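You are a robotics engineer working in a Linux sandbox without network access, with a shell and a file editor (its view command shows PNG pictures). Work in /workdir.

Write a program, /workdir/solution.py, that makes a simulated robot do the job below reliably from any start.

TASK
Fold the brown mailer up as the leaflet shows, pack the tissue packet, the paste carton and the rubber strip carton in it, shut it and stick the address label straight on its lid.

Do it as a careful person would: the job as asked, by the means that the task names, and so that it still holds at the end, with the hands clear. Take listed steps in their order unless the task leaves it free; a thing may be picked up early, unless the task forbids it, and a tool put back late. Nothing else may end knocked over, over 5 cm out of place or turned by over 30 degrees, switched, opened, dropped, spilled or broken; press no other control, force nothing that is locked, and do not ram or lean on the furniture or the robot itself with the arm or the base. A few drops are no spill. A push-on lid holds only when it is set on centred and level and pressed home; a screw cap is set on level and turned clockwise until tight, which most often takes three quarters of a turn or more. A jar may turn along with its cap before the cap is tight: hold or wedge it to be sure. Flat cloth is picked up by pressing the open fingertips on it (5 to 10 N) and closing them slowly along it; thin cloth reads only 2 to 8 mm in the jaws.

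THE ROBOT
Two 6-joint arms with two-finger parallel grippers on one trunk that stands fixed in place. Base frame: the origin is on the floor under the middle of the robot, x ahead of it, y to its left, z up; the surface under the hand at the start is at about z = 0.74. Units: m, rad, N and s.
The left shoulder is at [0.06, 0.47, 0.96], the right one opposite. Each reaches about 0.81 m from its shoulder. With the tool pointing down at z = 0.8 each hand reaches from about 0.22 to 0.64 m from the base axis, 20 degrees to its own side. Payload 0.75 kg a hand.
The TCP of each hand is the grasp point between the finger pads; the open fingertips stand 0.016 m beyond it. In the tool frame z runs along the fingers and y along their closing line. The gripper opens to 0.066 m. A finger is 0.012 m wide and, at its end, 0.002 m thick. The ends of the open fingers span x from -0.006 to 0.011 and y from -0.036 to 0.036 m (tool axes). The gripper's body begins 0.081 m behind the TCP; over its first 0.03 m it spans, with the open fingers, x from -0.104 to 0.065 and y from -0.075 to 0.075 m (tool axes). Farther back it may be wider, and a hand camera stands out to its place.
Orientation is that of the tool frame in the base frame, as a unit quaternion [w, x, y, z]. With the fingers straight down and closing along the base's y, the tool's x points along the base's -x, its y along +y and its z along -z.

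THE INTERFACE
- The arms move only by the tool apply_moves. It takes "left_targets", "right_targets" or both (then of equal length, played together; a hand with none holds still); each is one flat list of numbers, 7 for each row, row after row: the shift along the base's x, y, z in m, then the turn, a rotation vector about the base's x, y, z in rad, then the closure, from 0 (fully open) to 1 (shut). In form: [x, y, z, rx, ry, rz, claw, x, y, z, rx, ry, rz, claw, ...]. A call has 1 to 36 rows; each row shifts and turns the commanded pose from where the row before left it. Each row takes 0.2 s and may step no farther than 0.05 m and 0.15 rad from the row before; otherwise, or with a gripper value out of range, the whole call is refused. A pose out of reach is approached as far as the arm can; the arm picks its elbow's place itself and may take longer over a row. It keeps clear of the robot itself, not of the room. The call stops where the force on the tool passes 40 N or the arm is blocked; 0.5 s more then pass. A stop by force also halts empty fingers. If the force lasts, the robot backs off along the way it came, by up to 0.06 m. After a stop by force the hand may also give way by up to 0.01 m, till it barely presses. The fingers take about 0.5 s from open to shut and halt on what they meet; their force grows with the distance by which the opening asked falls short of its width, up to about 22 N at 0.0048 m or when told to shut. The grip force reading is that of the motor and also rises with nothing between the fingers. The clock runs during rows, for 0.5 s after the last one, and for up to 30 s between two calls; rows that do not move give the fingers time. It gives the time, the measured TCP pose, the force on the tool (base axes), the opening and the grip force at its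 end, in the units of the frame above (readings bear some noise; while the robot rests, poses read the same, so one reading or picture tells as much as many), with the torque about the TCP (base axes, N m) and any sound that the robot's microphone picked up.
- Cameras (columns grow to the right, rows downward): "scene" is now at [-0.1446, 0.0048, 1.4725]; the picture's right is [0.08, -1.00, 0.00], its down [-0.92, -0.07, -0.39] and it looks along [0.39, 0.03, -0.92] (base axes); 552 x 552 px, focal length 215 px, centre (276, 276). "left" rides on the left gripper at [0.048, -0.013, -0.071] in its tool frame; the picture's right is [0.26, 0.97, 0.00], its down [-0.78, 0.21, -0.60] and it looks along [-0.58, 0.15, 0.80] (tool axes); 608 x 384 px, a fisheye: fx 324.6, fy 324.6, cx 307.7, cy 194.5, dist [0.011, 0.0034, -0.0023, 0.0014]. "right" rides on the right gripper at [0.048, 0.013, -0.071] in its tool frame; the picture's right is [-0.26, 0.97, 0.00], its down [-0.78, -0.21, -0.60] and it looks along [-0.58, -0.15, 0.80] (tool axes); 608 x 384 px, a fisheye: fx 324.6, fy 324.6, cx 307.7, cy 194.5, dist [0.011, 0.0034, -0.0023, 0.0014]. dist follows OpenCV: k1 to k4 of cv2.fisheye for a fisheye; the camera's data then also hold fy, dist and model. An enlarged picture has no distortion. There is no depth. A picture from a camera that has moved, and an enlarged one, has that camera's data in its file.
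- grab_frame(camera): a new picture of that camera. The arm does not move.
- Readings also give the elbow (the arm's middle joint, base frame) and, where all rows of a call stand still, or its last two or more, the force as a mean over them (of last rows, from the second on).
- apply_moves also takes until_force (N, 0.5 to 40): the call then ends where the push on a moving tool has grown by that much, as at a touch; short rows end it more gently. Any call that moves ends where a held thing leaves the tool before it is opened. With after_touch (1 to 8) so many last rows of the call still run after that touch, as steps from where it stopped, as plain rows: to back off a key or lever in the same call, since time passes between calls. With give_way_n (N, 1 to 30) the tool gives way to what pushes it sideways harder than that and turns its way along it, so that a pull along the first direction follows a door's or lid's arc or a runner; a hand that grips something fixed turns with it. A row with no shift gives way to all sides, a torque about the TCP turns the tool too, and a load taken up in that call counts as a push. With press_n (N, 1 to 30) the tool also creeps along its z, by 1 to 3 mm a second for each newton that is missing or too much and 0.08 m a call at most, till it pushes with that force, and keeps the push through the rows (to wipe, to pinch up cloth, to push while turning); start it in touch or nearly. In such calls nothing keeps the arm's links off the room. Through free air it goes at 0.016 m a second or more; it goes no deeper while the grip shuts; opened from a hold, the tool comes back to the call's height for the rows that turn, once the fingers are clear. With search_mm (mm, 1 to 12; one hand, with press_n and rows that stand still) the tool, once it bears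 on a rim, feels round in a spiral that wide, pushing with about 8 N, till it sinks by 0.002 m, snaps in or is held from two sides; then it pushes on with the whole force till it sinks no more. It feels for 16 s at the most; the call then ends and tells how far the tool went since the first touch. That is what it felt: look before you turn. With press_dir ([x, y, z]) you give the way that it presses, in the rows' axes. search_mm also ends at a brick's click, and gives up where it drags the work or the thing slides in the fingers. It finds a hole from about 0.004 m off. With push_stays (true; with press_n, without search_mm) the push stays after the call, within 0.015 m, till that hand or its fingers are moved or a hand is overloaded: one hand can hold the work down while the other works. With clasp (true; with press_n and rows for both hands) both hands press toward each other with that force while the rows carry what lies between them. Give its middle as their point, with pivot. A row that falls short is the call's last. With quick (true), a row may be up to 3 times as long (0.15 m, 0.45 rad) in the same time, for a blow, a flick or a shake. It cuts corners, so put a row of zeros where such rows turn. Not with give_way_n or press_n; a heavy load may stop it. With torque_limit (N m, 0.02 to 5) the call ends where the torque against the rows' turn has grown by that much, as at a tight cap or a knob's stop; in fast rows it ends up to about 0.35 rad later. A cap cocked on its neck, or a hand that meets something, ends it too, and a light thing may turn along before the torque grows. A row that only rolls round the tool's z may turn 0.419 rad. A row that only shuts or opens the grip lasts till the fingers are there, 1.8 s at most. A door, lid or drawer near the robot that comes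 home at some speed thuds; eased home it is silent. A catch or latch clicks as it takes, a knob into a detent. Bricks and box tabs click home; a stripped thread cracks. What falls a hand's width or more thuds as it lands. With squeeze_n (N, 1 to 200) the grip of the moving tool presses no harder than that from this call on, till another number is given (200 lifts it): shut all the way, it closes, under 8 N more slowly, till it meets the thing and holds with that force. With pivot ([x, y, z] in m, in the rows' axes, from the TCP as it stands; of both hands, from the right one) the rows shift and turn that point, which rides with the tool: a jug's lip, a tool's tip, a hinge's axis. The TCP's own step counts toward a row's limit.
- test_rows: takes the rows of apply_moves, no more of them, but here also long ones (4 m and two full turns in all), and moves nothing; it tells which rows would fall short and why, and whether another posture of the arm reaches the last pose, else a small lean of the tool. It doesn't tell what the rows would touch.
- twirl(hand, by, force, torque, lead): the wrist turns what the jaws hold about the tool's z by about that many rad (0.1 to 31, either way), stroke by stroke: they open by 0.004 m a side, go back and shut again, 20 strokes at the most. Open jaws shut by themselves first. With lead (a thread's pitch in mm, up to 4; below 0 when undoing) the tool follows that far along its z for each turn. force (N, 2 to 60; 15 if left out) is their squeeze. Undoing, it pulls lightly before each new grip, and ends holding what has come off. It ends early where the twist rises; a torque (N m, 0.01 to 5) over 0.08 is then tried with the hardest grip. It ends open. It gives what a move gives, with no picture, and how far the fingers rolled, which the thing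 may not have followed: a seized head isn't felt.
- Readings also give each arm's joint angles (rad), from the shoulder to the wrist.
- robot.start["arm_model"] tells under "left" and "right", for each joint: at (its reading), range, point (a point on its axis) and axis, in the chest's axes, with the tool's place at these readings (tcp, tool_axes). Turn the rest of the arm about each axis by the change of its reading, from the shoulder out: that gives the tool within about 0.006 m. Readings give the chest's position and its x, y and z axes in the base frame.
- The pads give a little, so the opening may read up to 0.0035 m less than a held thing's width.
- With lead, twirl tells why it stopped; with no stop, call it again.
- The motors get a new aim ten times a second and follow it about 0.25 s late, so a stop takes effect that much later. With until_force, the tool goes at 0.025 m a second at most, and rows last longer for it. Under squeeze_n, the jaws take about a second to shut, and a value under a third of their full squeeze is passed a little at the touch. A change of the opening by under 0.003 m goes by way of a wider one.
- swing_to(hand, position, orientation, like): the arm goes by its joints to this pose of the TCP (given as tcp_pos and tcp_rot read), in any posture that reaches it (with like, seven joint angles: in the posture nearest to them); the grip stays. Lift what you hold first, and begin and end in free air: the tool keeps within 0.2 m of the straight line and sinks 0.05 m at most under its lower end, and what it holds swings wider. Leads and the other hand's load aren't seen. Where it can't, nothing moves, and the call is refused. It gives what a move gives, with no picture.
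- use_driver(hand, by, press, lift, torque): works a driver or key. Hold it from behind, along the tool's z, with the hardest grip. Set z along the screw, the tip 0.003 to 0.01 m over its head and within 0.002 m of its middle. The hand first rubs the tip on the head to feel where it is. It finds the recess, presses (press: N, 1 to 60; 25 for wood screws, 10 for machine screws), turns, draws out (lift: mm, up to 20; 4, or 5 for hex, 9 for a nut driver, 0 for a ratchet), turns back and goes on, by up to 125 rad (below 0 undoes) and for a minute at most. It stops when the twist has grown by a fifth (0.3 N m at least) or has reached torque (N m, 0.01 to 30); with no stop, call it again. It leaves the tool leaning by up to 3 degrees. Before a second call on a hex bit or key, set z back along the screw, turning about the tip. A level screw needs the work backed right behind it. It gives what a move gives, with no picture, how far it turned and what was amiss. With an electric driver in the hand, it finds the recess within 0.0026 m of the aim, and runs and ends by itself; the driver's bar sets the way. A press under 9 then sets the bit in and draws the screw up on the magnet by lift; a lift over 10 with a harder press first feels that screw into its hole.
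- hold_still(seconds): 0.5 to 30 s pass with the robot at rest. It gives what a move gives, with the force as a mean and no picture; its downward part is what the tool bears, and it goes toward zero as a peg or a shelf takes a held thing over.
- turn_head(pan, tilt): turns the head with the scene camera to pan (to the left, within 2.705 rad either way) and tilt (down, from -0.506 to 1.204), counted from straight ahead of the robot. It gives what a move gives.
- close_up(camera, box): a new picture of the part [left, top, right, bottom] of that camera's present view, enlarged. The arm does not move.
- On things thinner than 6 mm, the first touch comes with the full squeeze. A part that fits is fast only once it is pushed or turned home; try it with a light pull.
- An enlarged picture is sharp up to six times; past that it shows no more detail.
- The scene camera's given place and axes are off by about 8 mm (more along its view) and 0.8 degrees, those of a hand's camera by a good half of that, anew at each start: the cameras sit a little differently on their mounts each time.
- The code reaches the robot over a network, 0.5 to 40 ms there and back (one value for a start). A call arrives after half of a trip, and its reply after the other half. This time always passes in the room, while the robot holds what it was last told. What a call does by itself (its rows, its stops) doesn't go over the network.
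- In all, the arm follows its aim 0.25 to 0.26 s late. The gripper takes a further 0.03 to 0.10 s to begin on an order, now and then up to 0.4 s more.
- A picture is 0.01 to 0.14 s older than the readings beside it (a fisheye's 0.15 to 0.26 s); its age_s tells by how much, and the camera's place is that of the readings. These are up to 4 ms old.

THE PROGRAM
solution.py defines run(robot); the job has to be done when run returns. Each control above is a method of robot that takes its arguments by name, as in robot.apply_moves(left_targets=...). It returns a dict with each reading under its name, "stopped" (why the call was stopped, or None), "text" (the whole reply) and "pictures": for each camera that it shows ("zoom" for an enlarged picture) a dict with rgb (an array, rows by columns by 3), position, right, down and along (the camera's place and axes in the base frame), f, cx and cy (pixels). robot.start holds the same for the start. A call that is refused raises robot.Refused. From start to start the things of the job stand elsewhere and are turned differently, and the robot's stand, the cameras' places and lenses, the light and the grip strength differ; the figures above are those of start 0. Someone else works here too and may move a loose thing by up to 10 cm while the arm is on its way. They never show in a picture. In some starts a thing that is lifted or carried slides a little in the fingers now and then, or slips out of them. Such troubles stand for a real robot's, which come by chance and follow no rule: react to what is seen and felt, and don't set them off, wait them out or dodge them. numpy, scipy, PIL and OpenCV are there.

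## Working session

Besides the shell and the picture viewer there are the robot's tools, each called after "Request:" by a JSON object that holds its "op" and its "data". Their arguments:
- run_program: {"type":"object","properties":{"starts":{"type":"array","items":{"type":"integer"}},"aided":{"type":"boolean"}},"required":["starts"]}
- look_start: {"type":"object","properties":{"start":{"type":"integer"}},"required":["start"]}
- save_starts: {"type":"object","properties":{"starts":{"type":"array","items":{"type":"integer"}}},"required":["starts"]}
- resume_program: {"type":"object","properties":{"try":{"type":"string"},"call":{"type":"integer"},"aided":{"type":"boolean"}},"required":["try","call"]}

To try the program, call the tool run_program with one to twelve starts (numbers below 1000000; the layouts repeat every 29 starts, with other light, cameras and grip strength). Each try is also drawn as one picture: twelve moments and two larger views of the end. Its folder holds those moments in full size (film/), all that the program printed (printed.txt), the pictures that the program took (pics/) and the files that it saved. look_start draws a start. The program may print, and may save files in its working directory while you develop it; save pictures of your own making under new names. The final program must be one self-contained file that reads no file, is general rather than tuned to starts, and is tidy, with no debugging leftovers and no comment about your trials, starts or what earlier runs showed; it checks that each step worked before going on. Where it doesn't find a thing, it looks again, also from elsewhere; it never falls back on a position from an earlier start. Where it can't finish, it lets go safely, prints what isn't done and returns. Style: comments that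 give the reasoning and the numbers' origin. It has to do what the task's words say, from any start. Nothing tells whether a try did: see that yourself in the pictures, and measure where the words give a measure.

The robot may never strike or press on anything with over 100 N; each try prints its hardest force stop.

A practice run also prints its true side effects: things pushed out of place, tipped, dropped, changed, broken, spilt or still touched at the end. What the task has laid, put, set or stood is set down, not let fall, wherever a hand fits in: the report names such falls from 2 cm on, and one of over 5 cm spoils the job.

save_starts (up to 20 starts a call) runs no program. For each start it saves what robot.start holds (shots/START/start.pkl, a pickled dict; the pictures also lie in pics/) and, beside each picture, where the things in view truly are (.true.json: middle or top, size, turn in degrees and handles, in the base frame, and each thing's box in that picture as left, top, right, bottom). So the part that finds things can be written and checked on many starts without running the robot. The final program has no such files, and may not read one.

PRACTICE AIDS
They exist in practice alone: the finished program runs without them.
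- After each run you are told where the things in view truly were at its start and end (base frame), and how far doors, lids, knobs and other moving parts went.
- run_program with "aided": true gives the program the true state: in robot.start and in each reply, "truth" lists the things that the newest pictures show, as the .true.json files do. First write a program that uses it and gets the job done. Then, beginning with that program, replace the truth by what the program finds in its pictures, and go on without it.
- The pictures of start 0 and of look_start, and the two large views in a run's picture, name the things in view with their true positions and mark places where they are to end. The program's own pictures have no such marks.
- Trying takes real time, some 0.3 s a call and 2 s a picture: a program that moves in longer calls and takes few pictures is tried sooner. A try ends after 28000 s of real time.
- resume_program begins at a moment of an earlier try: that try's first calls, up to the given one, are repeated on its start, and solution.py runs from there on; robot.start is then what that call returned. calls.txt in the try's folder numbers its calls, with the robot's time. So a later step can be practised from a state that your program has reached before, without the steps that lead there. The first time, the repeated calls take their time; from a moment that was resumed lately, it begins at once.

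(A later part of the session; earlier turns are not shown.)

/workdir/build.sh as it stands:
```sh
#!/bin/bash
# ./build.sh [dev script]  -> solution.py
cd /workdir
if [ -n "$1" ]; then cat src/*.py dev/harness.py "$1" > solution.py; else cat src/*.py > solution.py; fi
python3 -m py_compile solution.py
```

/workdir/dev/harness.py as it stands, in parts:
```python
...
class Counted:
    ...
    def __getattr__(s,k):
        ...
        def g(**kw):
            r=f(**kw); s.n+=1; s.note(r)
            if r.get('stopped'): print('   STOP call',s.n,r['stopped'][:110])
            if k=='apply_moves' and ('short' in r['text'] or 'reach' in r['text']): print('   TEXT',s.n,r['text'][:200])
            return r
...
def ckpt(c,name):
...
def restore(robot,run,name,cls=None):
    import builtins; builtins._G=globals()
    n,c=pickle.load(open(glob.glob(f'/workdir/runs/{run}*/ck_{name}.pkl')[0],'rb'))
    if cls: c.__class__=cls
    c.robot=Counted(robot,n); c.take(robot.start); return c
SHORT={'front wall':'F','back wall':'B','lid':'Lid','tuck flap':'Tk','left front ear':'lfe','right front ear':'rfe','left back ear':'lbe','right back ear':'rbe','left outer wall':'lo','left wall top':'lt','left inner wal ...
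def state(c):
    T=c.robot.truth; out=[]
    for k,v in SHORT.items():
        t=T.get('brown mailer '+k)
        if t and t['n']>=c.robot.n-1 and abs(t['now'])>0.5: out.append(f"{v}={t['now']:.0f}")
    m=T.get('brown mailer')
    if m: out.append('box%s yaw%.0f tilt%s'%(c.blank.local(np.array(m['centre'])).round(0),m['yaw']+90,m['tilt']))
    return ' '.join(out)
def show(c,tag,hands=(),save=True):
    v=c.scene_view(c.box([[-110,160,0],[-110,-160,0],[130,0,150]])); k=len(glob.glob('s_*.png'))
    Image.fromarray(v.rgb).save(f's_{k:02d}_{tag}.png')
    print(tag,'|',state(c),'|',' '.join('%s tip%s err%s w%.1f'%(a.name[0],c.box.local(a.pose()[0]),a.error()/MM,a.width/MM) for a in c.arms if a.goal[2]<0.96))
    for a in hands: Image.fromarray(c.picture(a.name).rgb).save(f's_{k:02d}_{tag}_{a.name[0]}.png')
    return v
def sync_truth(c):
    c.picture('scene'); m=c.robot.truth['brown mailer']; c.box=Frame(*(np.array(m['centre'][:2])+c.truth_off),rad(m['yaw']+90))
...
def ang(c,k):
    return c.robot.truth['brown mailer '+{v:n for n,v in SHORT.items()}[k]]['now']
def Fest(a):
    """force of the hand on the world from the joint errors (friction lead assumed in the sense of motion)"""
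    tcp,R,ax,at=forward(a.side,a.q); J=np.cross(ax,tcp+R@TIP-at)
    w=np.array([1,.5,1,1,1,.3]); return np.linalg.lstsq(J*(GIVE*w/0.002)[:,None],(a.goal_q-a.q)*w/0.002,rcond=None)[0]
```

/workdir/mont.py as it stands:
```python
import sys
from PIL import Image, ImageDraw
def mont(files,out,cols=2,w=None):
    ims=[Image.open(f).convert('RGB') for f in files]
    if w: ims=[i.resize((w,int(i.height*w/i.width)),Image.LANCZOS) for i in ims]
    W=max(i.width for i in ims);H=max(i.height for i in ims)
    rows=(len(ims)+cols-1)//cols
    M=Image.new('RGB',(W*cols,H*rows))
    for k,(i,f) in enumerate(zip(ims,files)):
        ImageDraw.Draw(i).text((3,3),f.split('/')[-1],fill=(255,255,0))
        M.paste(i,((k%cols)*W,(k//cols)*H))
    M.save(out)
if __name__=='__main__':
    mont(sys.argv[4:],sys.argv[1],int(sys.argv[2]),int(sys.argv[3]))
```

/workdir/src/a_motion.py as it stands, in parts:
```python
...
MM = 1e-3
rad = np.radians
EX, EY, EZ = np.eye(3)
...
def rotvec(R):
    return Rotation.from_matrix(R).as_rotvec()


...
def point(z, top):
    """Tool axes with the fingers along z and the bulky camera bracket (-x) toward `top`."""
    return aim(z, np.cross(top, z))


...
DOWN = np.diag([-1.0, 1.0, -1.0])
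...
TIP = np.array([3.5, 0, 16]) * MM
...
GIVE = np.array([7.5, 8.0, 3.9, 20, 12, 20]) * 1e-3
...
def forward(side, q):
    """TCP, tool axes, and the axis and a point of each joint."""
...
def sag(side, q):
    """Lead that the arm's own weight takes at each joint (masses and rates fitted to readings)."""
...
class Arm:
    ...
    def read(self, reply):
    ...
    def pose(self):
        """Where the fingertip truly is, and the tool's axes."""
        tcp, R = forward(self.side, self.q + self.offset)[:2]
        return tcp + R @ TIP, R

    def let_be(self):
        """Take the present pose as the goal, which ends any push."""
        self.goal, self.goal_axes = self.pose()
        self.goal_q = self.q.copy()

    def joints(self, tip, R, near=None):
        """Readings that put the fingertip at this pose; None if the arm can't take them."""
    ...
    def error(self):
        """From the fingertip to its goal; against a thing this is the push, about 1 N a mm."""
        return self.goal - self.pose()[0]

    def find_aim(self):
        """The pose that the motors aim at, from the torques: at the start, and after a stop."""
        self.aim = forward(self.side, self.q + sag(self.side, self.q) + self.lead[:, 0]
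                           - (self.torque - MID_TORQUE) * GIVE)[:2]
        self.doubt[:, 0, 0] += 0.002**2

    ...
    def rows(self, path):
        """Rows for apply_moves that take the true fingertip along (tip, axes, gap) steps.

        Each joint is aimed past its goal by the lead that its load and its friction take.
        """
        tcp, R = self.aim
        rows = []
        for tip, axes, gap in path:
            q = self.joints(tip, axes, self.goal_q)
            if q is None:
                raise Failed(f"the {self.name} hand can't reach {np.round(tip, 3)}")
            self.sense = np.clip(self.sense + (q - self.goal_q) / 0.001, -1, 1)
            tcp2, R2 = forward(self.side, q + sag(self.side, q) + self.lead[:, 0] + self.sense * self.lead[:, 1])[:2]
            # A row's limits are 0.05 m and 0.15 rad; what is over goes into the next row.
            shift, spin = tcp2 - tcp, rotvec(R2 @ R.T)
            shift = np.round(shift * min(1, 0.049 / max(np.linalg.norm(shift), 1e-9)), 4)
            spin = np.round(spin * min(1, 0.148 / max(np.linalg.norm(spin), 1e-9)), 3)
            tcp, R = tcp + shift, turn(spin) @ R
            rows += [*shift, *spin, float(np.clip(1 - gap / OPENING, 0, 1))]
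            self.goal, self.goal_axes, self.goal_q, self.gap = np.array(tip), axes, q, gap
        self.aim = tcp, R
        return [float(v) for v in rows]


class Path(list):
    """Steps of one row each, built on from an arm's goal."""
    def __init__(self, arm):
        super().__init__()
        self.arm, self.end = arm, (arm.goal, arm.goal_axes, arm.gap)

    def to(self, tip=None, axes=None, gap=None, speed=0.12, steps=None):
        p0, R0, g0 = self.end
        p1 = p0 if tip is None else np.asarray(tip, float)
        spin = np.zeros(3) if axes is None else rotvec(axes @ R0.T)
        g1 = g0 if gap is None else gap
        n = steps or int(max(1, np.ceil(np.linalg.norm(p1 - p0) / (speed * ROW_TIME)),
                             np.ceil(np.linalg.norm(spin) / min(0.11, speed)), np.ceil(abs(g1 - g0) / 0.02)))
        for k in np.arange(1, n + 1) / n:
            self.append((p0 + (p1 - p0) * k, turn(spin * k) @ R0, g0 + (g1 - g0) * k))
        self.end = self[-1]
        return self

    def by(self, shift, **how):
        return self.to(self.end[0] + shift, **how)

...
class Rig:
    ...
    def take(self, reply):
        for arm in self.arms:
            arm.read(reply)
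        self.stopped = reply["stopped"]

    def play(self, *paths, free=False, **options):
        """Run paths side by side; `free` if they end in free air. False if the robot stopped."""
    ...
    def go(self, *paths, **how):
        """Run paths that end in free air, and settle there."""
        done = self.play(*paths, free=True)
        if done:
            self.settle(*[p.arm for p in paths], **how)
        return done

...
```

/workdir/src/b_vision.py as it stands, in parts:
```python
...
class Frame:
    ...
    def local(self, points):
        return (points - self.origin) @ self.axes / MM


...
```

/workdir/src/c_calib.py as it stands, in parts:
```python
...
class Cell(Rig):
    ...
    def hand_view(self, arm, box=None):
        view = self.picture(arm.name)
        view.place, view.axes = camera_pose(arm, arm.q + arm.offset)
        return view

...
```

Request:
{"op": "resume_program", "data": {"try": "008_start13", "call": 34, "aided": true}}

```text
start 13: the program ran to its end; ended at 87 s after 23 calls; force stops 0; side effects: parcel is still touched; picture: runs/019_start13/film.png
truly, at the start (base frame, m): brown mailer middle [0.341, -0.026, 0.75], turned -90.0 degrees; tissue packet middle [0.413, 0.273, 0.757], turned 120.0 degrees; brown mailer inside top [0.345, -0.026, 0.752], turned -90.0 degrees; paste carton middle [0.302, 0.379, 0.758], turned -155.0 degrees; rubber strip carton middle [0.531, 0.151, 0.757], turned -98.0 degrees; address label middle [0.411, -0.346, 0.824], turned -90.0 degrees; brown mailer right outer wall middle [0.34, -0.148, 0.75], turned to 0.0 degrees (shut 90.0, open 0.0); brown mailer right back ear middle [0.415, -0.137, 0.75], turned to 0.0 degrees (shut 90.0, open 0.0); brown mailer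 right wall top middle [0.339, -0.181, 0.75], turned to -0.0 degrees (shut 90.0, open 0.0); brown mailer right front ear middle [0.265, -0.136, 0.75], turned to -0.0 degrees (shut 90.0, open 0.0); brown mailer back wall middle [0.417, -0.026, 0.75], turned to -0.0 degrees (shut 90.0, open 0.0); brown mailer front wall middle [0.264, -0.025, 0.75], turned to 0.0 degrees (shut 90.0, open 0.0); packing board middle [0.413, -0.026, 0.744], turned -90.0 degrees; brown mailer right inner wall middle [0.339, -0.212, 0.75], turned to -0.0 degrees (shut 90.0, open 0.0); brown mailer left inner wall middle [0.342, 0.16, 0.75], turned to -0.0 degrees (shut 90.0, open 0.0); brown mailer left wall top middle [0.342, 0.129, 0.75], turned to -0.0 degrees (shut 90.0, open 0.0)
truly, at the end (base frame, m): brown mailer middle [0.341, -0.026, 0.75], turned -90.0 degrees; tissue packet middle [0.413, 0.273, 0.757], turned 120.0 degrees; brown mailer inside top [0.345, -0.026, 0.752], turned -90.0 degrees; paste carton middle [0.302, 0.379, 0.758], turned -155.0 degrees; address label middle [0.411, -0.346, 0.824], turned -90.0 degrees; brown mailer right outer wall middle [0.34, -0.148, 0.75], turned to 0.0 degrees (shut 90.0, open 0.0); brown mailer right back ear middle [0.415, -0.137, 0.75], turned to 0.0 degrees (shut 90.0, open 0.0); packing board middle [0.413, -0.026, 0.744], turned -90.0 degrees; brown mailer right wall top middle [0.339, -0.181, 0.75], turned to -0.0 degrees (shut 90.0, open 0.0); brown mailer back wall middle [0.417, -0.026, 0.75], turned to 0.0 degrees (shut 90.0, open 0.0); brown mailer right front ear middle [0.265, -0.136, 0.75], turned to 0.0 degrees (shut 90.0, open 0.0); brown mailer front wall middle [0.264, -0.025, 0.75], turned to 0.0 degrees (shut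 90.0, open 0.0); brown mailer right inner wall middle [0.339, -0.212, 0.751], turned to -0.0 degrees (shut 90.0, open 0.0); brown mailer left front ear middle [0.267, 0.085, 0.75], turned to -0.0 degrees (shut 90.0, open 0.0); brown mailer left outer wall middle [0.342, 0.097, 0.75], turned to 0.0 degrees (shut 90.0, open 0.0); brown mailer right lid wing middle [0.491, -0.13, 0.75], turned to 0.0 degrees (shut 90.0, open 0.0)
truly, parts that move: brown mailer right outer wall turns from 90 (shut) to 0 (open) degrees: 0 at the start, 0 to 0 on the way, 0 at the end; brown mailer right back ear turns from 90 (shut) to 0 (open) degrees: 0 at the start, 0 to 0 on the way, 0 at the end; brown mailer right wall top turns from 90 (shut) to 0 (open) degrees: -0 at the start, -0 to -0 on the way, -0 at the end; brown mailer right front ear turns from 90 (shut) to 0 (open) degrees: -0 at the start, -0 to -0 on the way, 0 at the end; brown mailer back wall turns from 90 (shut) to 0 (open) degrees: -0 at the start, -0 to -0 on the way, 0 at the end; brown mailer front wall turns from 90 (shut) to 0 (open) degrees: 0 at the start, 0 to 0 on the way, 0 at the end; brown mailer right inner wall turns from 90 (shut) to 0 (open) degrees: -0 at the start, -0 to -0 on the way, -0 at the end; brown mailer left inner wall turns from 90 (shut) to 0 (open) degrees: -0 at the start, -0 to -0 on the way, -0 at the end
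push | box[-3.  5.  1.] yaw0 tilt0 | l tip[-67.   24.3   6.1] err[-0.2  1.2 -2.6] w50.4 r tip[ 10.1 -52.3   6.5] err[ -9.2  -7.5 -20.5] w0.0
p F 0.0 along 43.7 across 0.3 h [-48.    0.2   1. ] err [-0.2  1.2 -2.6] F [ 1.1 -2.1 -2.8] perp -2.8 w50.4
8 F 0.0 along 41.4 across 7.9 h [-48.    0.2   1. ] err [-1.5  1.8 -1.3] F [ 0.1 -0.3 -1.2] perp -1.2 w50.4
16 F 0.0 along 40.5 across 13.2 h [-48.    0.2   1. ] err [-1.   1.3  0.1] F [-0.4  0.8  0.2] perp 0.2 w50.4
24 F 0.0 along 38.8 across 19.1 h [-48.    0.2   1. ] err [-0.2  0.5  0.6] F [ 0.5 -0.9 -0.8] perp -0.8 w50.4
32 F 0.0 along 35.4 across 25.2 h [-48.    0.2   1. ] err [-0.1 -0.1  0.4] F [ 0.3 -0.5 -0.3] perp -0.3 w50.4
40 F 0.0 along 31.3 across 29.7 h [-48.    0.2   1. ] err [-0.  -1.   1.3] F [ 0.1 -0.   0.7] perp 0.7 w50.4
48 F 0.0 along 25.7 across 35.2 h [-48.    0.2   1. ] err [-0.6 -0.2  0.6] F [-0.2  0.2  0.4] perp 0.4 w50.4
56 F 0.0 along 20.7 across 38.1 h [-48.   -0.8   1. ] err [ 0.2 -1.3  1.7] F [-0.5  1.   1.7] perp 1.7 w50.4
64 F 0.0 along 14.3 across 44.4 h [-48.   -0.8   1. ] err [ 0.   0.7 -1.5] F [ 0.5 -0.  -0.6] perp -0.6 w50.4
72 F 0.0 along 6.9 across 46.8 h [-48.   -0.8   1. ] err [-0.7  0.  -1.8] F [ 0.3 -0.1 -0.5] perp -0.5 w50.4
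80 F 0.0 along 0.3 across 48.3 h [-48.   -0.8   1. ] err [-0.4  0.3 -2.2] F [ 0.1  0.2 -0.5] perp -0.5 w50.4
88 F 0.0 along -7.1 across 49.3 h [-48.   -0.8   1. ] err [-0.8  1.3 -2.9] F [ 0.5 -0.4 -1.5] perp -1.5 w50.4
top | box[-3.  5.  1.] yaw0 tilt0 | l tip[-16.1  24.3  55. ] err[-0.8  1.3 -2.9] w50.4 r tip[  8.6 -53.1   6.6] err[ -7.8  -6.8 -20.6] w0.0
held F 0.0 along -7.1 across 49.3 h [-48.   -0.8   1. ] err [-0.8  1.3 -2.9] F [ 0.5 -0.4 -1.5] perp -1.5 w50.4
rel | box[-3.  5.  1.] yaw0 tilt0 | l tip[-27.   26.8  75.8] err[ 0.1 -1.4  1.2] w50.4 r tip[  8.5 -53.1   6.6] err[ -7.7  -6.8 -20.6] w0.0
CKPT front call 57 t=86.9
```

```bash
cd /workdir && python3 - <<'EOF'
s=open('src/a_motion.py').read()
s=s.replace('''        self.goal_q = self.q.copy()

    def joints''','''        self.goal_q, self.loaded_q, self.push = self.q.copy(), self.q.copy(), np.zeros(3)

    def joints''')
s=s.replace('''    def find_aim(self):''','''    def yields(self, q):
        """How far each joint gives way for each newton at the fingertip."""
        tcp, R, axes, points = forward(self.side, q)
        return GIVE[:, None] * np.cross(axes, tcp + R @ TIP - points)

    def felt(self):
        """The fingertip's push, from how far the joints trail their goals; good to about 2 N."""
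        trust = np.array([1, 0.5, 1, 1, 1, 0.3])
        return np.linalg.lstsq(self.yields(self.q) * trust[:, None], (self.loaded_q - self.q) * trust, rcond=None)[0]

    def find_aim(self):''')
s=s.replace('''along (tip, axes, gap) steps.

        Each joint is aimed past its goal by the lead that its load and its friction take.''','''along (tip, axes, gap, push) steps.

        Each joint is aimed past its goal by the lead that weight, friction and the push take.''')
s=s.replace("for tip, axes, gap in path:","for tip, axes, gap, push in path:")
s=s.replace('''            self.sense = np.clip(self.sense + (q - self.goal_q) / 0.001, -1, 1)
            tcp2, R2 = forward(self.side, q + sag(''','''            loaded = q + self.yields(q) @ push
            self.sense = np.clip(self.sense + (loaded - self.loaded_q) / 0.001, -1, 1)
            tcp2, R2 = forward(self.side, loaded + sag(''')
s=s.replace('''np.array(tip), axes, q, gap
''','''np.array(tip), axes, q, gap
            self.loaded_q, self.push = loaded, push
''')
s=s.replace("(arm.goal, arm.goal_axes, arm.gap)","(arm.goal, arm.goal_axes, arm.gap, arm.push)")
s=s.replace('''gap=None, speed=0.12, steps=None):
        p0, R0, g0 = self.end''','''gap=None, push=None, speed=0.12, steps=None):
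        p0, R0, g0, f0 = self.end
        f1 = f0 if push is None else np.zeros(3) + push''')
s=s.replace('''np.ceil(abs(g1 - g0) / 0.02)))''','''np.ceil(abs(g1 - g0) / 0.02),
                             np.ceil(np.linalg.norm(f1 - f0) / 3)))''')
s=s.replace("g0 + (g1 - g0) * k))","g0 + (g1 - g0) * k, f0 + (f1 - f0) * k))")
open('src/a_motion.py','w').write(s)
s=open('dev/harness.py').read()
s=s.replace("    c.robot=Counted(robot,n); c.take(robot.start); return c","    c.robot=Counted(robot,n); c.take(robot.start)\n    for a in c.arms:\n        if not hasattr(a,'push'): a.push=np.zeros(3); a.loaded_q=a.goal_q.copy()\n    return c")
s=s[:s.index('def Fest')]+"def Fest(a): return a.felt()\n"
open('dev/harness.py','w').write(s)
EOF
cat > dev/e2.py <<'EOF'
def run(robot):
    c=restore(robot,'008','cal'); L,R=c.left,c.right; B=c.box
    ax=point([np.sin(rad(8)),-0.1,-1],[0,-1,0]); g=0.04; f=ax[:,1]*g/2*np.sign(ax[0,1])+[0,0,0.001]
    P=lambda *p: B(*p)+f
    H=point([0,1,-1],EZ)
    c.go(Path(R).to(B(5,-60,40),H,0).to(B(5,-60,10)),Path(L).to(P(-117,25,40),ax,g))
    c.play(Path(R).to(B(5,-60,6),speed=0.02).to(push=[0,0,-8])); print(B.local(R.pose()[0]),R.felt())
    c.play(Path(R).to(B(25,-60,6),push=[5,0,-8],speed=0.02)); print(B.local(R.pose()[0]),R.felt(),state(c))
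    R.let_be(); c.play(Path(R).to(push=[0,0,-18])); print(B.local(R.pose()[0]),R.felt(),state(c))
    sync_truth(c); B=c.box
    c.go(Path(L).to(P(-111,25,8)))
    c.play(Path(L).to(P(-111,25,0),speed=0.015).to(push=[0,0,-4])); print('mat',B.local(L.pose()[0]-f),L.felt())
    z0=B.local(L.pose()[0]-f)[2]
    c.play(Path(R).to(push=[-3,0,-18]),Path(L).to(P(-104,25,z0),push=[7,0,-2],speed=0.01))
    show(c,'push'); p0=B.local(L.pose()[0]-f); print(p0)
    def pr(t):
        p=B.local(L.pose()[0]-f); a=rad(ang(c,'F')); h=B.local(np.array(c.robot.truth['brown mailer front wall']['pivot'])+[*c.truth_off,0])
        d=p-[h[0],0,1.3]; F=Fest(L); print(t,'F %.1f along %.1f across %.1f'%(np.degrees(a),-d[0]*np.cos(a)+d[2]*np.sin(a),d[2]*np.cos(a)+d[0]*np.sin(a)),'h',h,'err',L.error()/MM,'F',F,'perp %.1f'%(F[0]*np.sin(a)+F[2]*np.cos(a)),'w%.1f'%(L.width/MM))
        return np.degrees(a)
    pr('p'); best=0
    for b in range(8,90,8):
        u=np.array([-np.cos(rad(b)),0,np.sin(rad(b))]); n=np.array([u[2],0,-u[0]])
        c.play(Path(L).to(P(p0+57*(u+EX)),push=-7*u+1*n,speed=0.008)); a=pr(b); best=max(a,best)
        if a<best-5: break
    show(c,'top')
    c.robot.hold_still(seconds=4); pr('held')
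    c.play(Path(L).by([-0.01,0,0.025],push=0));show(c,'rel')
    ckpt(c,'front')
EOF
./build.sh dev/e2.py
```

```text
(no output)
```

Request:
{"op": "resume_program", "data": {"try": "008_start13", "call": 34, "aided": true}}

```text
start 13: the program ran to its end; ended at 99 s after 30 calls; force stops 0; side effects: parcel is still touched; picture: runs/020_start13/film.png
truly, at the start (base frame, m): brown mailer middle [0.341, -0.026, 0.75], turned -90.0 degrees; tissue packet middle [0.413, 0.273, 0.757], turned 120.0 degrees; brown mailer inside top [0.345, -0.026, 0.752], turned -90.0 degrees; paste carton middle [0.302, 0.379, 0.758], turned -155.0 degrees; rubber strip carton middle [0.531, 0.151, 0.757], turned -98.0 degrees; address label middle [0.411, -0.346, 0.824], turned -90.0 degrees; brown mailer right outer wall middle [0.34, -0.148, 0.75], turned to 0.0 degrees (shut 90.0, open 0.0); brown mailer right back ear middle [0.415, -0.137, 0.75], turned to 0.0 degrees (shut 90.0, open 0.0); brown mailer right wall top middle [0.339, -0.181, 0.75], turned to -0.0 degrees (shut 90.0, open 0.0); brown mailer right front ear middle [0.265, -0.136, 0.75], turned to -0.0 degrees (shut 90.0, open 0.0); brown mailer back wall middle [0.417, -0.026, 0.75], turned to -0.0 degrees (shut 90.0, open 0.0); brown mailer front wall middle [0.264, -0.025, 0.75], turned to 0.0 degrees (shut 90.0, open 0.0); packing board middle [0.413, -0.026, 0.744], turned -90.0 degrees; brown mailer right inner wall middle [0.339, -0.212, 0.75], turned to -0.0 degrees (shut 90.0, open 0.0); brown mailer left inner wall middle [0.342, 0.16, 0.75], turned to -0.0 degrees (shut 90.0, open 0.0); brown mailer left wall top middle [0.342, 0.129, 0.75], turned to -0.0 degrees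 (shut 90.0, open 0.0)
truly, at the end (base frame, m): brown mailer middle [0.341, -0.026, 0.75], turned -91.0 degrees; tissue packet middle [0.413, 0.273, 0.757], turned 120.0 degrees; brown mailer inside top [0.345, -0.026, 0.752], turned -91.0 degrees; paste carton middle [0.302, 0.379, 0.758], turned -155.0 degrees; rubber strip carton middle [0.531, 0.151, 0.757], turned -98.0 degrees; address label middle [0.411, -0.346, 0.824], turned -90.0 degrees; brown mailer right outer wall middle [0.34, -0.148, 0.751], turned to 0.1 degrees (shut 90.0, open 0.0); brown mailer right back ear middle [0.415, -0.137, 0.75], turned to 0.1 degrees (shut 90.0, open 0.0); packing board middle [0.413, -0.026, 0.744], turned -90.0 degrees; brown mailer back wall middle [0.418, -0.026, 0.75], turned to 0.1 degrees (shut 90.0, open 0.0); brown mailer right wall top middle [0.34, -0.181, 0.751], turned to -0.0 degrees (shut 90.0, open 0.0); brown mailer right front ear middle [0.265, -0.136, 0.751], turned to 0.0 degrees (shut 90.0, open 0.0); brown mailer front wall middle [0.265, -0.025, 0.751], turned to 0.1 degrees (shut 90.0, open 0.0); brown mailer right inner wall middle [0.339, -0.212, 0.751], turned to -0.0 degrees (shut 90.0, open 0.0); brown mailer right lid wing middle [0.491, -0.13, 0.75], turned to 0.0 degrees (shut 90.0, open 0.0); brown mailer lid middle [0.493, -0.027, 0.751], turned to -0.0 degrees (shut 90.0, open 0.0)
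truly, parts that move: brown mailer right outer wall turns from 90 (shut) to 0 (open) degrees: 0 at the start, 0 to 0.1 on the way, 0.1 at the end; brown mailer right back ear turns from 90 (shut) to 0 (open) degrees: 0 at the start, 0 to 0.1 on the way, 0.1 at the end; brown mailer right wall top turns from 90 (shut) to 0 (open) degrees: -0 at the start, -0 to -0 on the way, -0 at the end; brown mailer right front ear turns from 90 (shut) to 0 (open) degrees: -0 at the start, -0 to -0 on the way, 0 at the end; brown mailer back wall turns from 90 (shut) to 0 (open) degrees: -0 at the start, -0 to 0.1 on the way, 0.1 at the end; brown mailer front wall turns from 90 (shut) to 0 (open) degrees: 0 at the start, 0 to 0.1 on the way, 0.1 at the end; brown mailer right inner wall turns from 90 (shut) to 0 (open) degrees: -0 at the start, -0 to -0 on the way, -0 at the end; brown mailer left inner wall turns from 90 (shut) to 0 (open) degrees: -0 at the start, -0 to -0 on the way, -0 at the end
[  3.9 -60.6   6.1] [ 0.8  1.1 -8.6]
[ 23.3 -57.    6.3] [ 5.3 -2.4 -8.2] box[-2.  5.  1.] yaw0 tilt0
[ 23.9 -56.8   5.6] [ -1.1  -1.5 -16.9] box[-2.  5.  1.] yaw0 tilt0
   TEXT 46 t: 62.5
left_tcp_pos: [0.2557, 0.0022, 0.7735]
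left_tcp_rot: [0.073, 0.731, 0.678, 0.036]
left_wrist_force: [-1.2, 3.0, 5.9]
left_moment: [0.39, 0.22, 0.08]
left_width: 0.0398
left_gripper_force: 0.0

mat [-111.3   23.2    5.1] [ 1.2 -1.2 -6.8]
push | box[-2.  5.  1.] yaw0 tilt0 | l tip[-66.1  22.9  21.1] err[-18.1   2.1 -12.2] w39.8 r tip[ 21.8 -57.2   5.6] err[-0.5 -0.2  0.7] w0.0
[-85.9  22.9  17.3]
p F 0.1 along 37.9 across 16.0 h [-48.   0.   1.] err [-18.1   2.1 -12.2] F [ 1.  -1.9 -7.7] perp -7.7 w39.8
8 F 0.1 along 19.5 across 40.2 h [-48.   0.   1.] err [-17.9   4.  -16.2] F [ 1.1 -1.  -6.9] perp -6.9 w39.8
16 F 0.1 along 17.4 across 46.9 h [-48.   0.   1.] err [-18.4   3.5 -15.2] F [-0.2  1.1 -5.7] perp -5.7 w39.8
24 F 0.1 along 16.0 across 50.2 h [-48.   0.   1.] err [-17.1   1.9 -11. ] F [-0.3  1.5 -4.8] perp -4.8 w39.8
32 F 0.1 along 13.5 across 55.2 h [-48.   0.   1.] err [-15.9   1.3  -9. ] F [ 0.5  0.6 -5.8] perp -5.8 w39.8
40 F 0.1 along 9.6 across 61.3 h [-48.   0.   1.] err [-15.1   0.7  -8.6] F [ 1.1 -0.5 -7.2] perp -7.2 w39.8
48 F 0.1 along 6.1 across 65.0 h [-48.   0.   1.] err [-13.    0.5  -6.6] F [ 0.7  0.3 -6.8] perp -6.8 w39.8
56 F 0.1 along 1.8 across 66.9 h [-48.   0.   1.] err [-11.1  -0.9  -3.6] F [ 0.4  0.4 -6.2] perp -6.2 w39.8
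64 F 0.1 along -3.2 across 68.5 h [-48.   1.   1.] err [-9.3 -0.3 -1.2] F [ 1.1 -0.4 -7. ] perp -7.0 w39.8
72 F 0.1 along -8.2 across 70.5 h [-48.   1.   1.] err [-6.9  0.1 -0.2] F [ 0.   0.9 -6.4] perp -6.4 w39.8
80 F 0.1 along -13.4 across 70.9 h [-48.   1.   1.] err [-4.4 -0.   1.2] F [ 0.9 -0.8 -7.6] perp -7.6 w39.8
88 F 0.1 along -18.4 across 70.5 h [-48.   1.   1.] err [-1.4  1.5  2.5] F [ 0.6  0.6 -6.8] perp -6.8 w39.8
top | box[-3.  5.  1.] yaw-1 tilt0 | l tip[-9.7 21.4 75.5] err[-1.4  1.5  2.5] w39.8 r tip[ 20.9 -56.8   5.9] err[ 0.4 -0.5  0.4] w0.0
held F 0.1 along -18.4 across 70.5 h [-48.   1.   1.] err [-1.4  1.5  2.5] F [ 0.6  0.6 -6.8] perp -6.8 w39.8
rel | box[-3.  5.  1.] yaw-1 tilt0 | l tip[-18.2  14.8 114.8] err[ -2.8   8.1 -11.8] w39.8 r tip[ 17.8 -55.    5.8] err[ 3.5 -2.3  0.5] w0.0
CKPT front call 64 t=98.7
```

```bash
cd /workdir && python3 - <<'EOF'
s=open('dev/harness.py').read()
s=s.replace("r['text'][:200])","[l for l in r['text'].split('\\n') if 'short' in l or 'reach' in l][0][:300])")
open('dev/harness.py','w').write(s)
EOF
cat > dev/e2.py <<'EOF'
def run(robot):
    c=restore(robot,'008','cal'); L,R=c.left,c.right; B=c.box
    def test(tip,ax,g):
        tcp,R0=L.aim; t=tip-ax@TIP
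        r=c.robot.test_rows(left_targets=[*map(float,t-tcp),*map(float,rotvec(ax@R0.T)),1-g/0.066])
        return r['text']
    ax=point([0,-0.1,-1],[0,-1,0])
    c.go(Path(L).to(B(-30,40,60),ax,0.04))
    print(test(np.array([0.24,0.02,0.76]),ax,0.04)); print(test(np.array([0.30,0.02,0.76]),ax,0.04))
    for name,a in(('railx',ax),('eye',DOWN)):
        c.go(Path(L).to(B(-20,40,60),a))
        for z in(0.752,0.78,0.81,0.84):
            out=''
            for x in(0.27,0.26,0.25,0.24,0.23,0.22,0.21,0.2):
                out+='x' if 'short' in test(np.array([x,0.02,z]),a,0.04).replace('none','NONE').split('NONE')[0] else '.'
            print(name,z,out)
    c.go(Path(L).to(B(60,120,70),point([-1,-0.6,-0.45],EZ),0.066))
    v=c.hand_view(L); Image.fromarray(v.rgb).save('s_0.png'); pickle.dump(v.__dict__,open('v.pkl','wb'))
EOF
./build.sh dev/e2.py
```

```text
(no output)
```

Request:
{"op": "resume_program", "data": {"try": "008_start13", "call": 34}}

```text
start 13: the program crashed; ended at 64 s after 77 calls; force stops 0; side effects: none; picture: runs/021_start13/film.png
truly, at the start (base frame, m): brown mailer middle [0.341, -0.026, 0.75], turned -90.0 degrees; tissue packet middle [0.413, 0.273, 0.757], turned 120.0 degrees; brown mailer inside top [0.345, -0.026, 0.752], turned -90.0 degrees; paste carton middle [0.302, 0.379, 0.758], turned -155.0 degrees; rubber strip carton middle [0.531, 0.151, 0.757], turned -98.0 degrees; address label middle [0.411, -0.346, 0.824], turned -90.0 degrees; brown mailer right outer wall middle [0.34, -0.148, 0.75], turned to 0.0 degrees (shut 90.0, open 0.0); brown mailer right back ear middle [0.415, -0.137, 0.75], turned to 0.0 degrees (shut 90.0, open 0.0); brown mailer right wall top middle [0.339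, -0.181, 0.75], turned to -0.0 degrees (shut 90.0, open 0.0); brown mailer right front ear middle [0.265, -0.136, 0.75], turned to -0.0 degrees (shut 90.0, open 0.0); brown mailer back wall middle [0.417, -0.026, 0.75], turned to -0.0 degrees (shut 90.0, open 0.0); brown mailer front wall middle [0.264, -0.025, 0.75], turned to 0.0 degrees (shut 90.0, open 0.0); packing board middle [0.413, -0.026, 0.744], turned -90.0 degrees; brown mailer right inner wall middle [0.339, -0.212, 0.75], turned to -0.0 degrees (shut 90.0, open 0.0); brown mailer left inner wall middle [0.342, 0.16, 0.75], turned to -0.0 degrees (shut 90.0, open 0.0); brown mailer left wall top middle [0.342, 0.129, 0.75], turned to -0.0 degrees (shut 90.0, open 0.0)
truly, at the end (base frame, m): brown mailer middle [0.341, -0.026, 0.75], turned -90.0 degrees; tissue packet middle [0.413, 0.273, 0.757], turned 120.0 degrees; brown mailer inside top [0.345, -0.026, 0.752], turned -90.0 degrees; paste carton middle [0.302, 0.379, 0.758], turned -155.0 degrees; rubber strip carton middle [0.531, 0.151, 0.757], turned -98.0 degrees; address label middle [0.411, -0.346, 0.824], turned -90.0 degrees; brown mailer front wall middle [0.264, -0.025, 0.75], turned to 0.0 degrees (shut 90.0, open 0.0); brown mailer left outer wall middle [0.342, 0.097, 0.75], turned to 0.0 degrees (shut 90.0, open 0.0); brown mailer left front ear middle [0.266, 0.085, 0.75], turned to -0.0 degrees (shut 90.0, open 0.0); brown mailer back wall middle [0.417, -0.026, 0.75], turned to -0.0 degrees (shut 90.0, open 0.0); packing board middle [0.413, -0.026, 0.744], turned -90.0 degrees; brown mailer left back ear middle [0.416, 0.084, 0.75], turned to 0.0 degrees (shut 90.0, open 0.0); brown mailer left wall top middle [0.342, 0.129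, 0.75], turned to -0.0 degrees (shut 90.0, open 0.0); brown mailer left inner wall middle [0.342, 0.16, 0.75], turned to -0.0 degrees (shut 90.0, open 0.0); brown mailer right front ear middle [0.265, -0.136, 0.75], turned to -0.0 degrees (shut 90.0, open 0.0); brown mailer right outer wall middle [0.34, -0.148, 0.75], turned to 0.0 degrees (shut 90.0, open 0.0)
truly, parts that move: brown mailer right outer wall turns from 90 (shut) to 0 (open) degrees: 0 at the start, 0 to 0 on the way, 0 at the end; brown mailer right back ear turns from 90 (shut) to 0 (open) degrees: 0 at the start, 0 to 0 on the way, 0 at the end; brown mailer right wall top turns from 90 (shut) to 0 (open) degrees: -0 at the start, -0 to -0 on the way, -0 at the end; brown mailer right front ear turns from 90 (shut) to 0 (open) degrees: -0 at the start, -0 to -0 on the way, -0 at the end; brown mailer back wall turns from 90 (shut) to 0 (open) degrees: -0 at the start, -0 to -0 on the way, -0 at the end; brown mailer front wall turns from 90 (shut) to 0 (open) degrees: 0 at the start, 0 to 0 on the way, 0 at the end; brown mailer right inner wall turns from 90 (shut) to 0 (open) degrees: -0 at the start, -0 to -0 on the way, -0 at the end; brown mailer left inner wall turns from 90 (shut) to 0 (open) degrees: -0 at the start, -0 to -0 on the way, -0 at the end
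every row is in reach
every row is in reach
railx 0.752 .....xxx
railx 0.78 .....xxx
railx 0.81 ......xx
railx 0.84 ........
eye 0.752 .....x.x
eye 0.78 ........
eye 0.81 ........
eye 0.84 ........
Traceback (most recent call last):
  File "solution.py", line 740, in run
    c.go(Path(L).to(B(60,120,70),point([-1,-0.6,-0.45],EZ),0.066))
    ~~~~^^^^^^^^^^^^^^^^^^^^^^^^^^^^^^^^^^^^^^^^^^^^^^^^^^^^^^^^^^
  File "solution.py", line 309, in go
    done = self.play(*paths, free=True)
  File "solution.py", line 283, in play
    rows = path.arm.rows(path[k:k + 33])
  File "solution.py", line 215, in rows
    raise Failed(f"the {self.name} hand can't reach {np.round(tip, 3)}")
<run_path>.Failed: the left hand can't reach [0.4 0.1 0.8]
```

```bash
cd /workdir && ls -la . src dev && cat build.sh last.sh
```

```text
.:
total 92
drwxr-xr-x 10 agent agent  4096 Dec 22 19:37 .
drwxr-xr-x 22 root  root   4096 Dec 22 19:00 ..
drwxr-xr-x  2 agent agent  4096 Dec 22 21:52 __pycache__
-rwxr-xr-x  1 agent agent   205 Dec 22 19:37 build.sh
drwxr-xr-x  3 agent agent  4096 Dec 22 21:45 dev
-rwxr-xr-x  1 agent agent   213 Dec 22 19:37 last.sh
-rw-r--r--  1 agent agent   619 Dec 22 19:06 mont.py
drwxr-xr-x  2 agent agent  4096 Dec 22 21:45 my
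drwxr-xr-x  2 agent agent  4096 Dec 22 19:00 pics
drwxr-xr-x 22 agent agent  4096 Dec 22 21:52 runs
drwxr-xr-x 31 agent agent  4096 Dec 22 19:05 shots
-rw-r--r--  1 agent agent 34893 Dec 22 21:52 solution.py
drwxr-xr-x  2 agent agent  4096 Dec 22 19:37 src
drwxr-xr-x  3 agent agent  4096 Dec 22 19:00 start0

dev:
total 44
drwxr-xr-x  3 agent agent 4096 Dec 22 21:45 .
drwxr-xr-x 10 agent agent 4096 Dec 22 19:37 ..
drwxr-xr-x  2 agent agent 4096 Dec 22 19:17 __pycache__
-rw-r--r--  1 agent agent  385 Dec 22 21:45 chk.py
-rw-r--r--  1 agent agent 1641 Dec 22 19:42 e1.py
-rw-r--r--  1 agent agent  973 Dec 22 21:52 e2.py
-rw-r--r--  1 agent agent  848 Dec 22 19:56 e3.py
-rw-r--r--  1 agent agent 3854 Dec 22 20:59 geo.py
-rw-r--r--  1 agent agent 3514 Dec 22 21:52 harness.py
-rw-r--r--  1 agent agent 1940 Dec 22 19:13 kin0.py
-rw-r--r--  1 agent agent 3806 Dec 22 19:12 vis0.py

src:
total 48
drwxr-xr-x  2 agent agent  4096 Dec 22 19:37 .
drwxr-xr-x 10 agent agent  4096 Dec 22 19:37 ..
-rw-r--r--  1 agent agent 13310 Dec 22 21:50 a_motion.py
-rw-r--r--  1 agent agent  8249 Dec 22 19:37 b_vision.py
-rw-r--r--  1 agent agent  8847 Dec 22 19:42 c_calib.py
#!/bin/bash
# ./build.sh [dev script]  -> solution.py
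cd /workdir
if [ -n "$1" ]; then cat src/*.py dev/harness.py "$1" > solution.py; else cat src/*.py > solution.py; fi
python3 -m py_compile solution.py
#!/bin/bash
# montage of the last run's s_*.png (optional: glob, cols, width)
cd /workdir; rm -f my/a.png; R=${R:-$(ls -d runs/* | tail -1)}; python3 mont.py my/a.png ${2:-4} ${3:-350} $(eval ls $R/s_${1:-*}.png)
```

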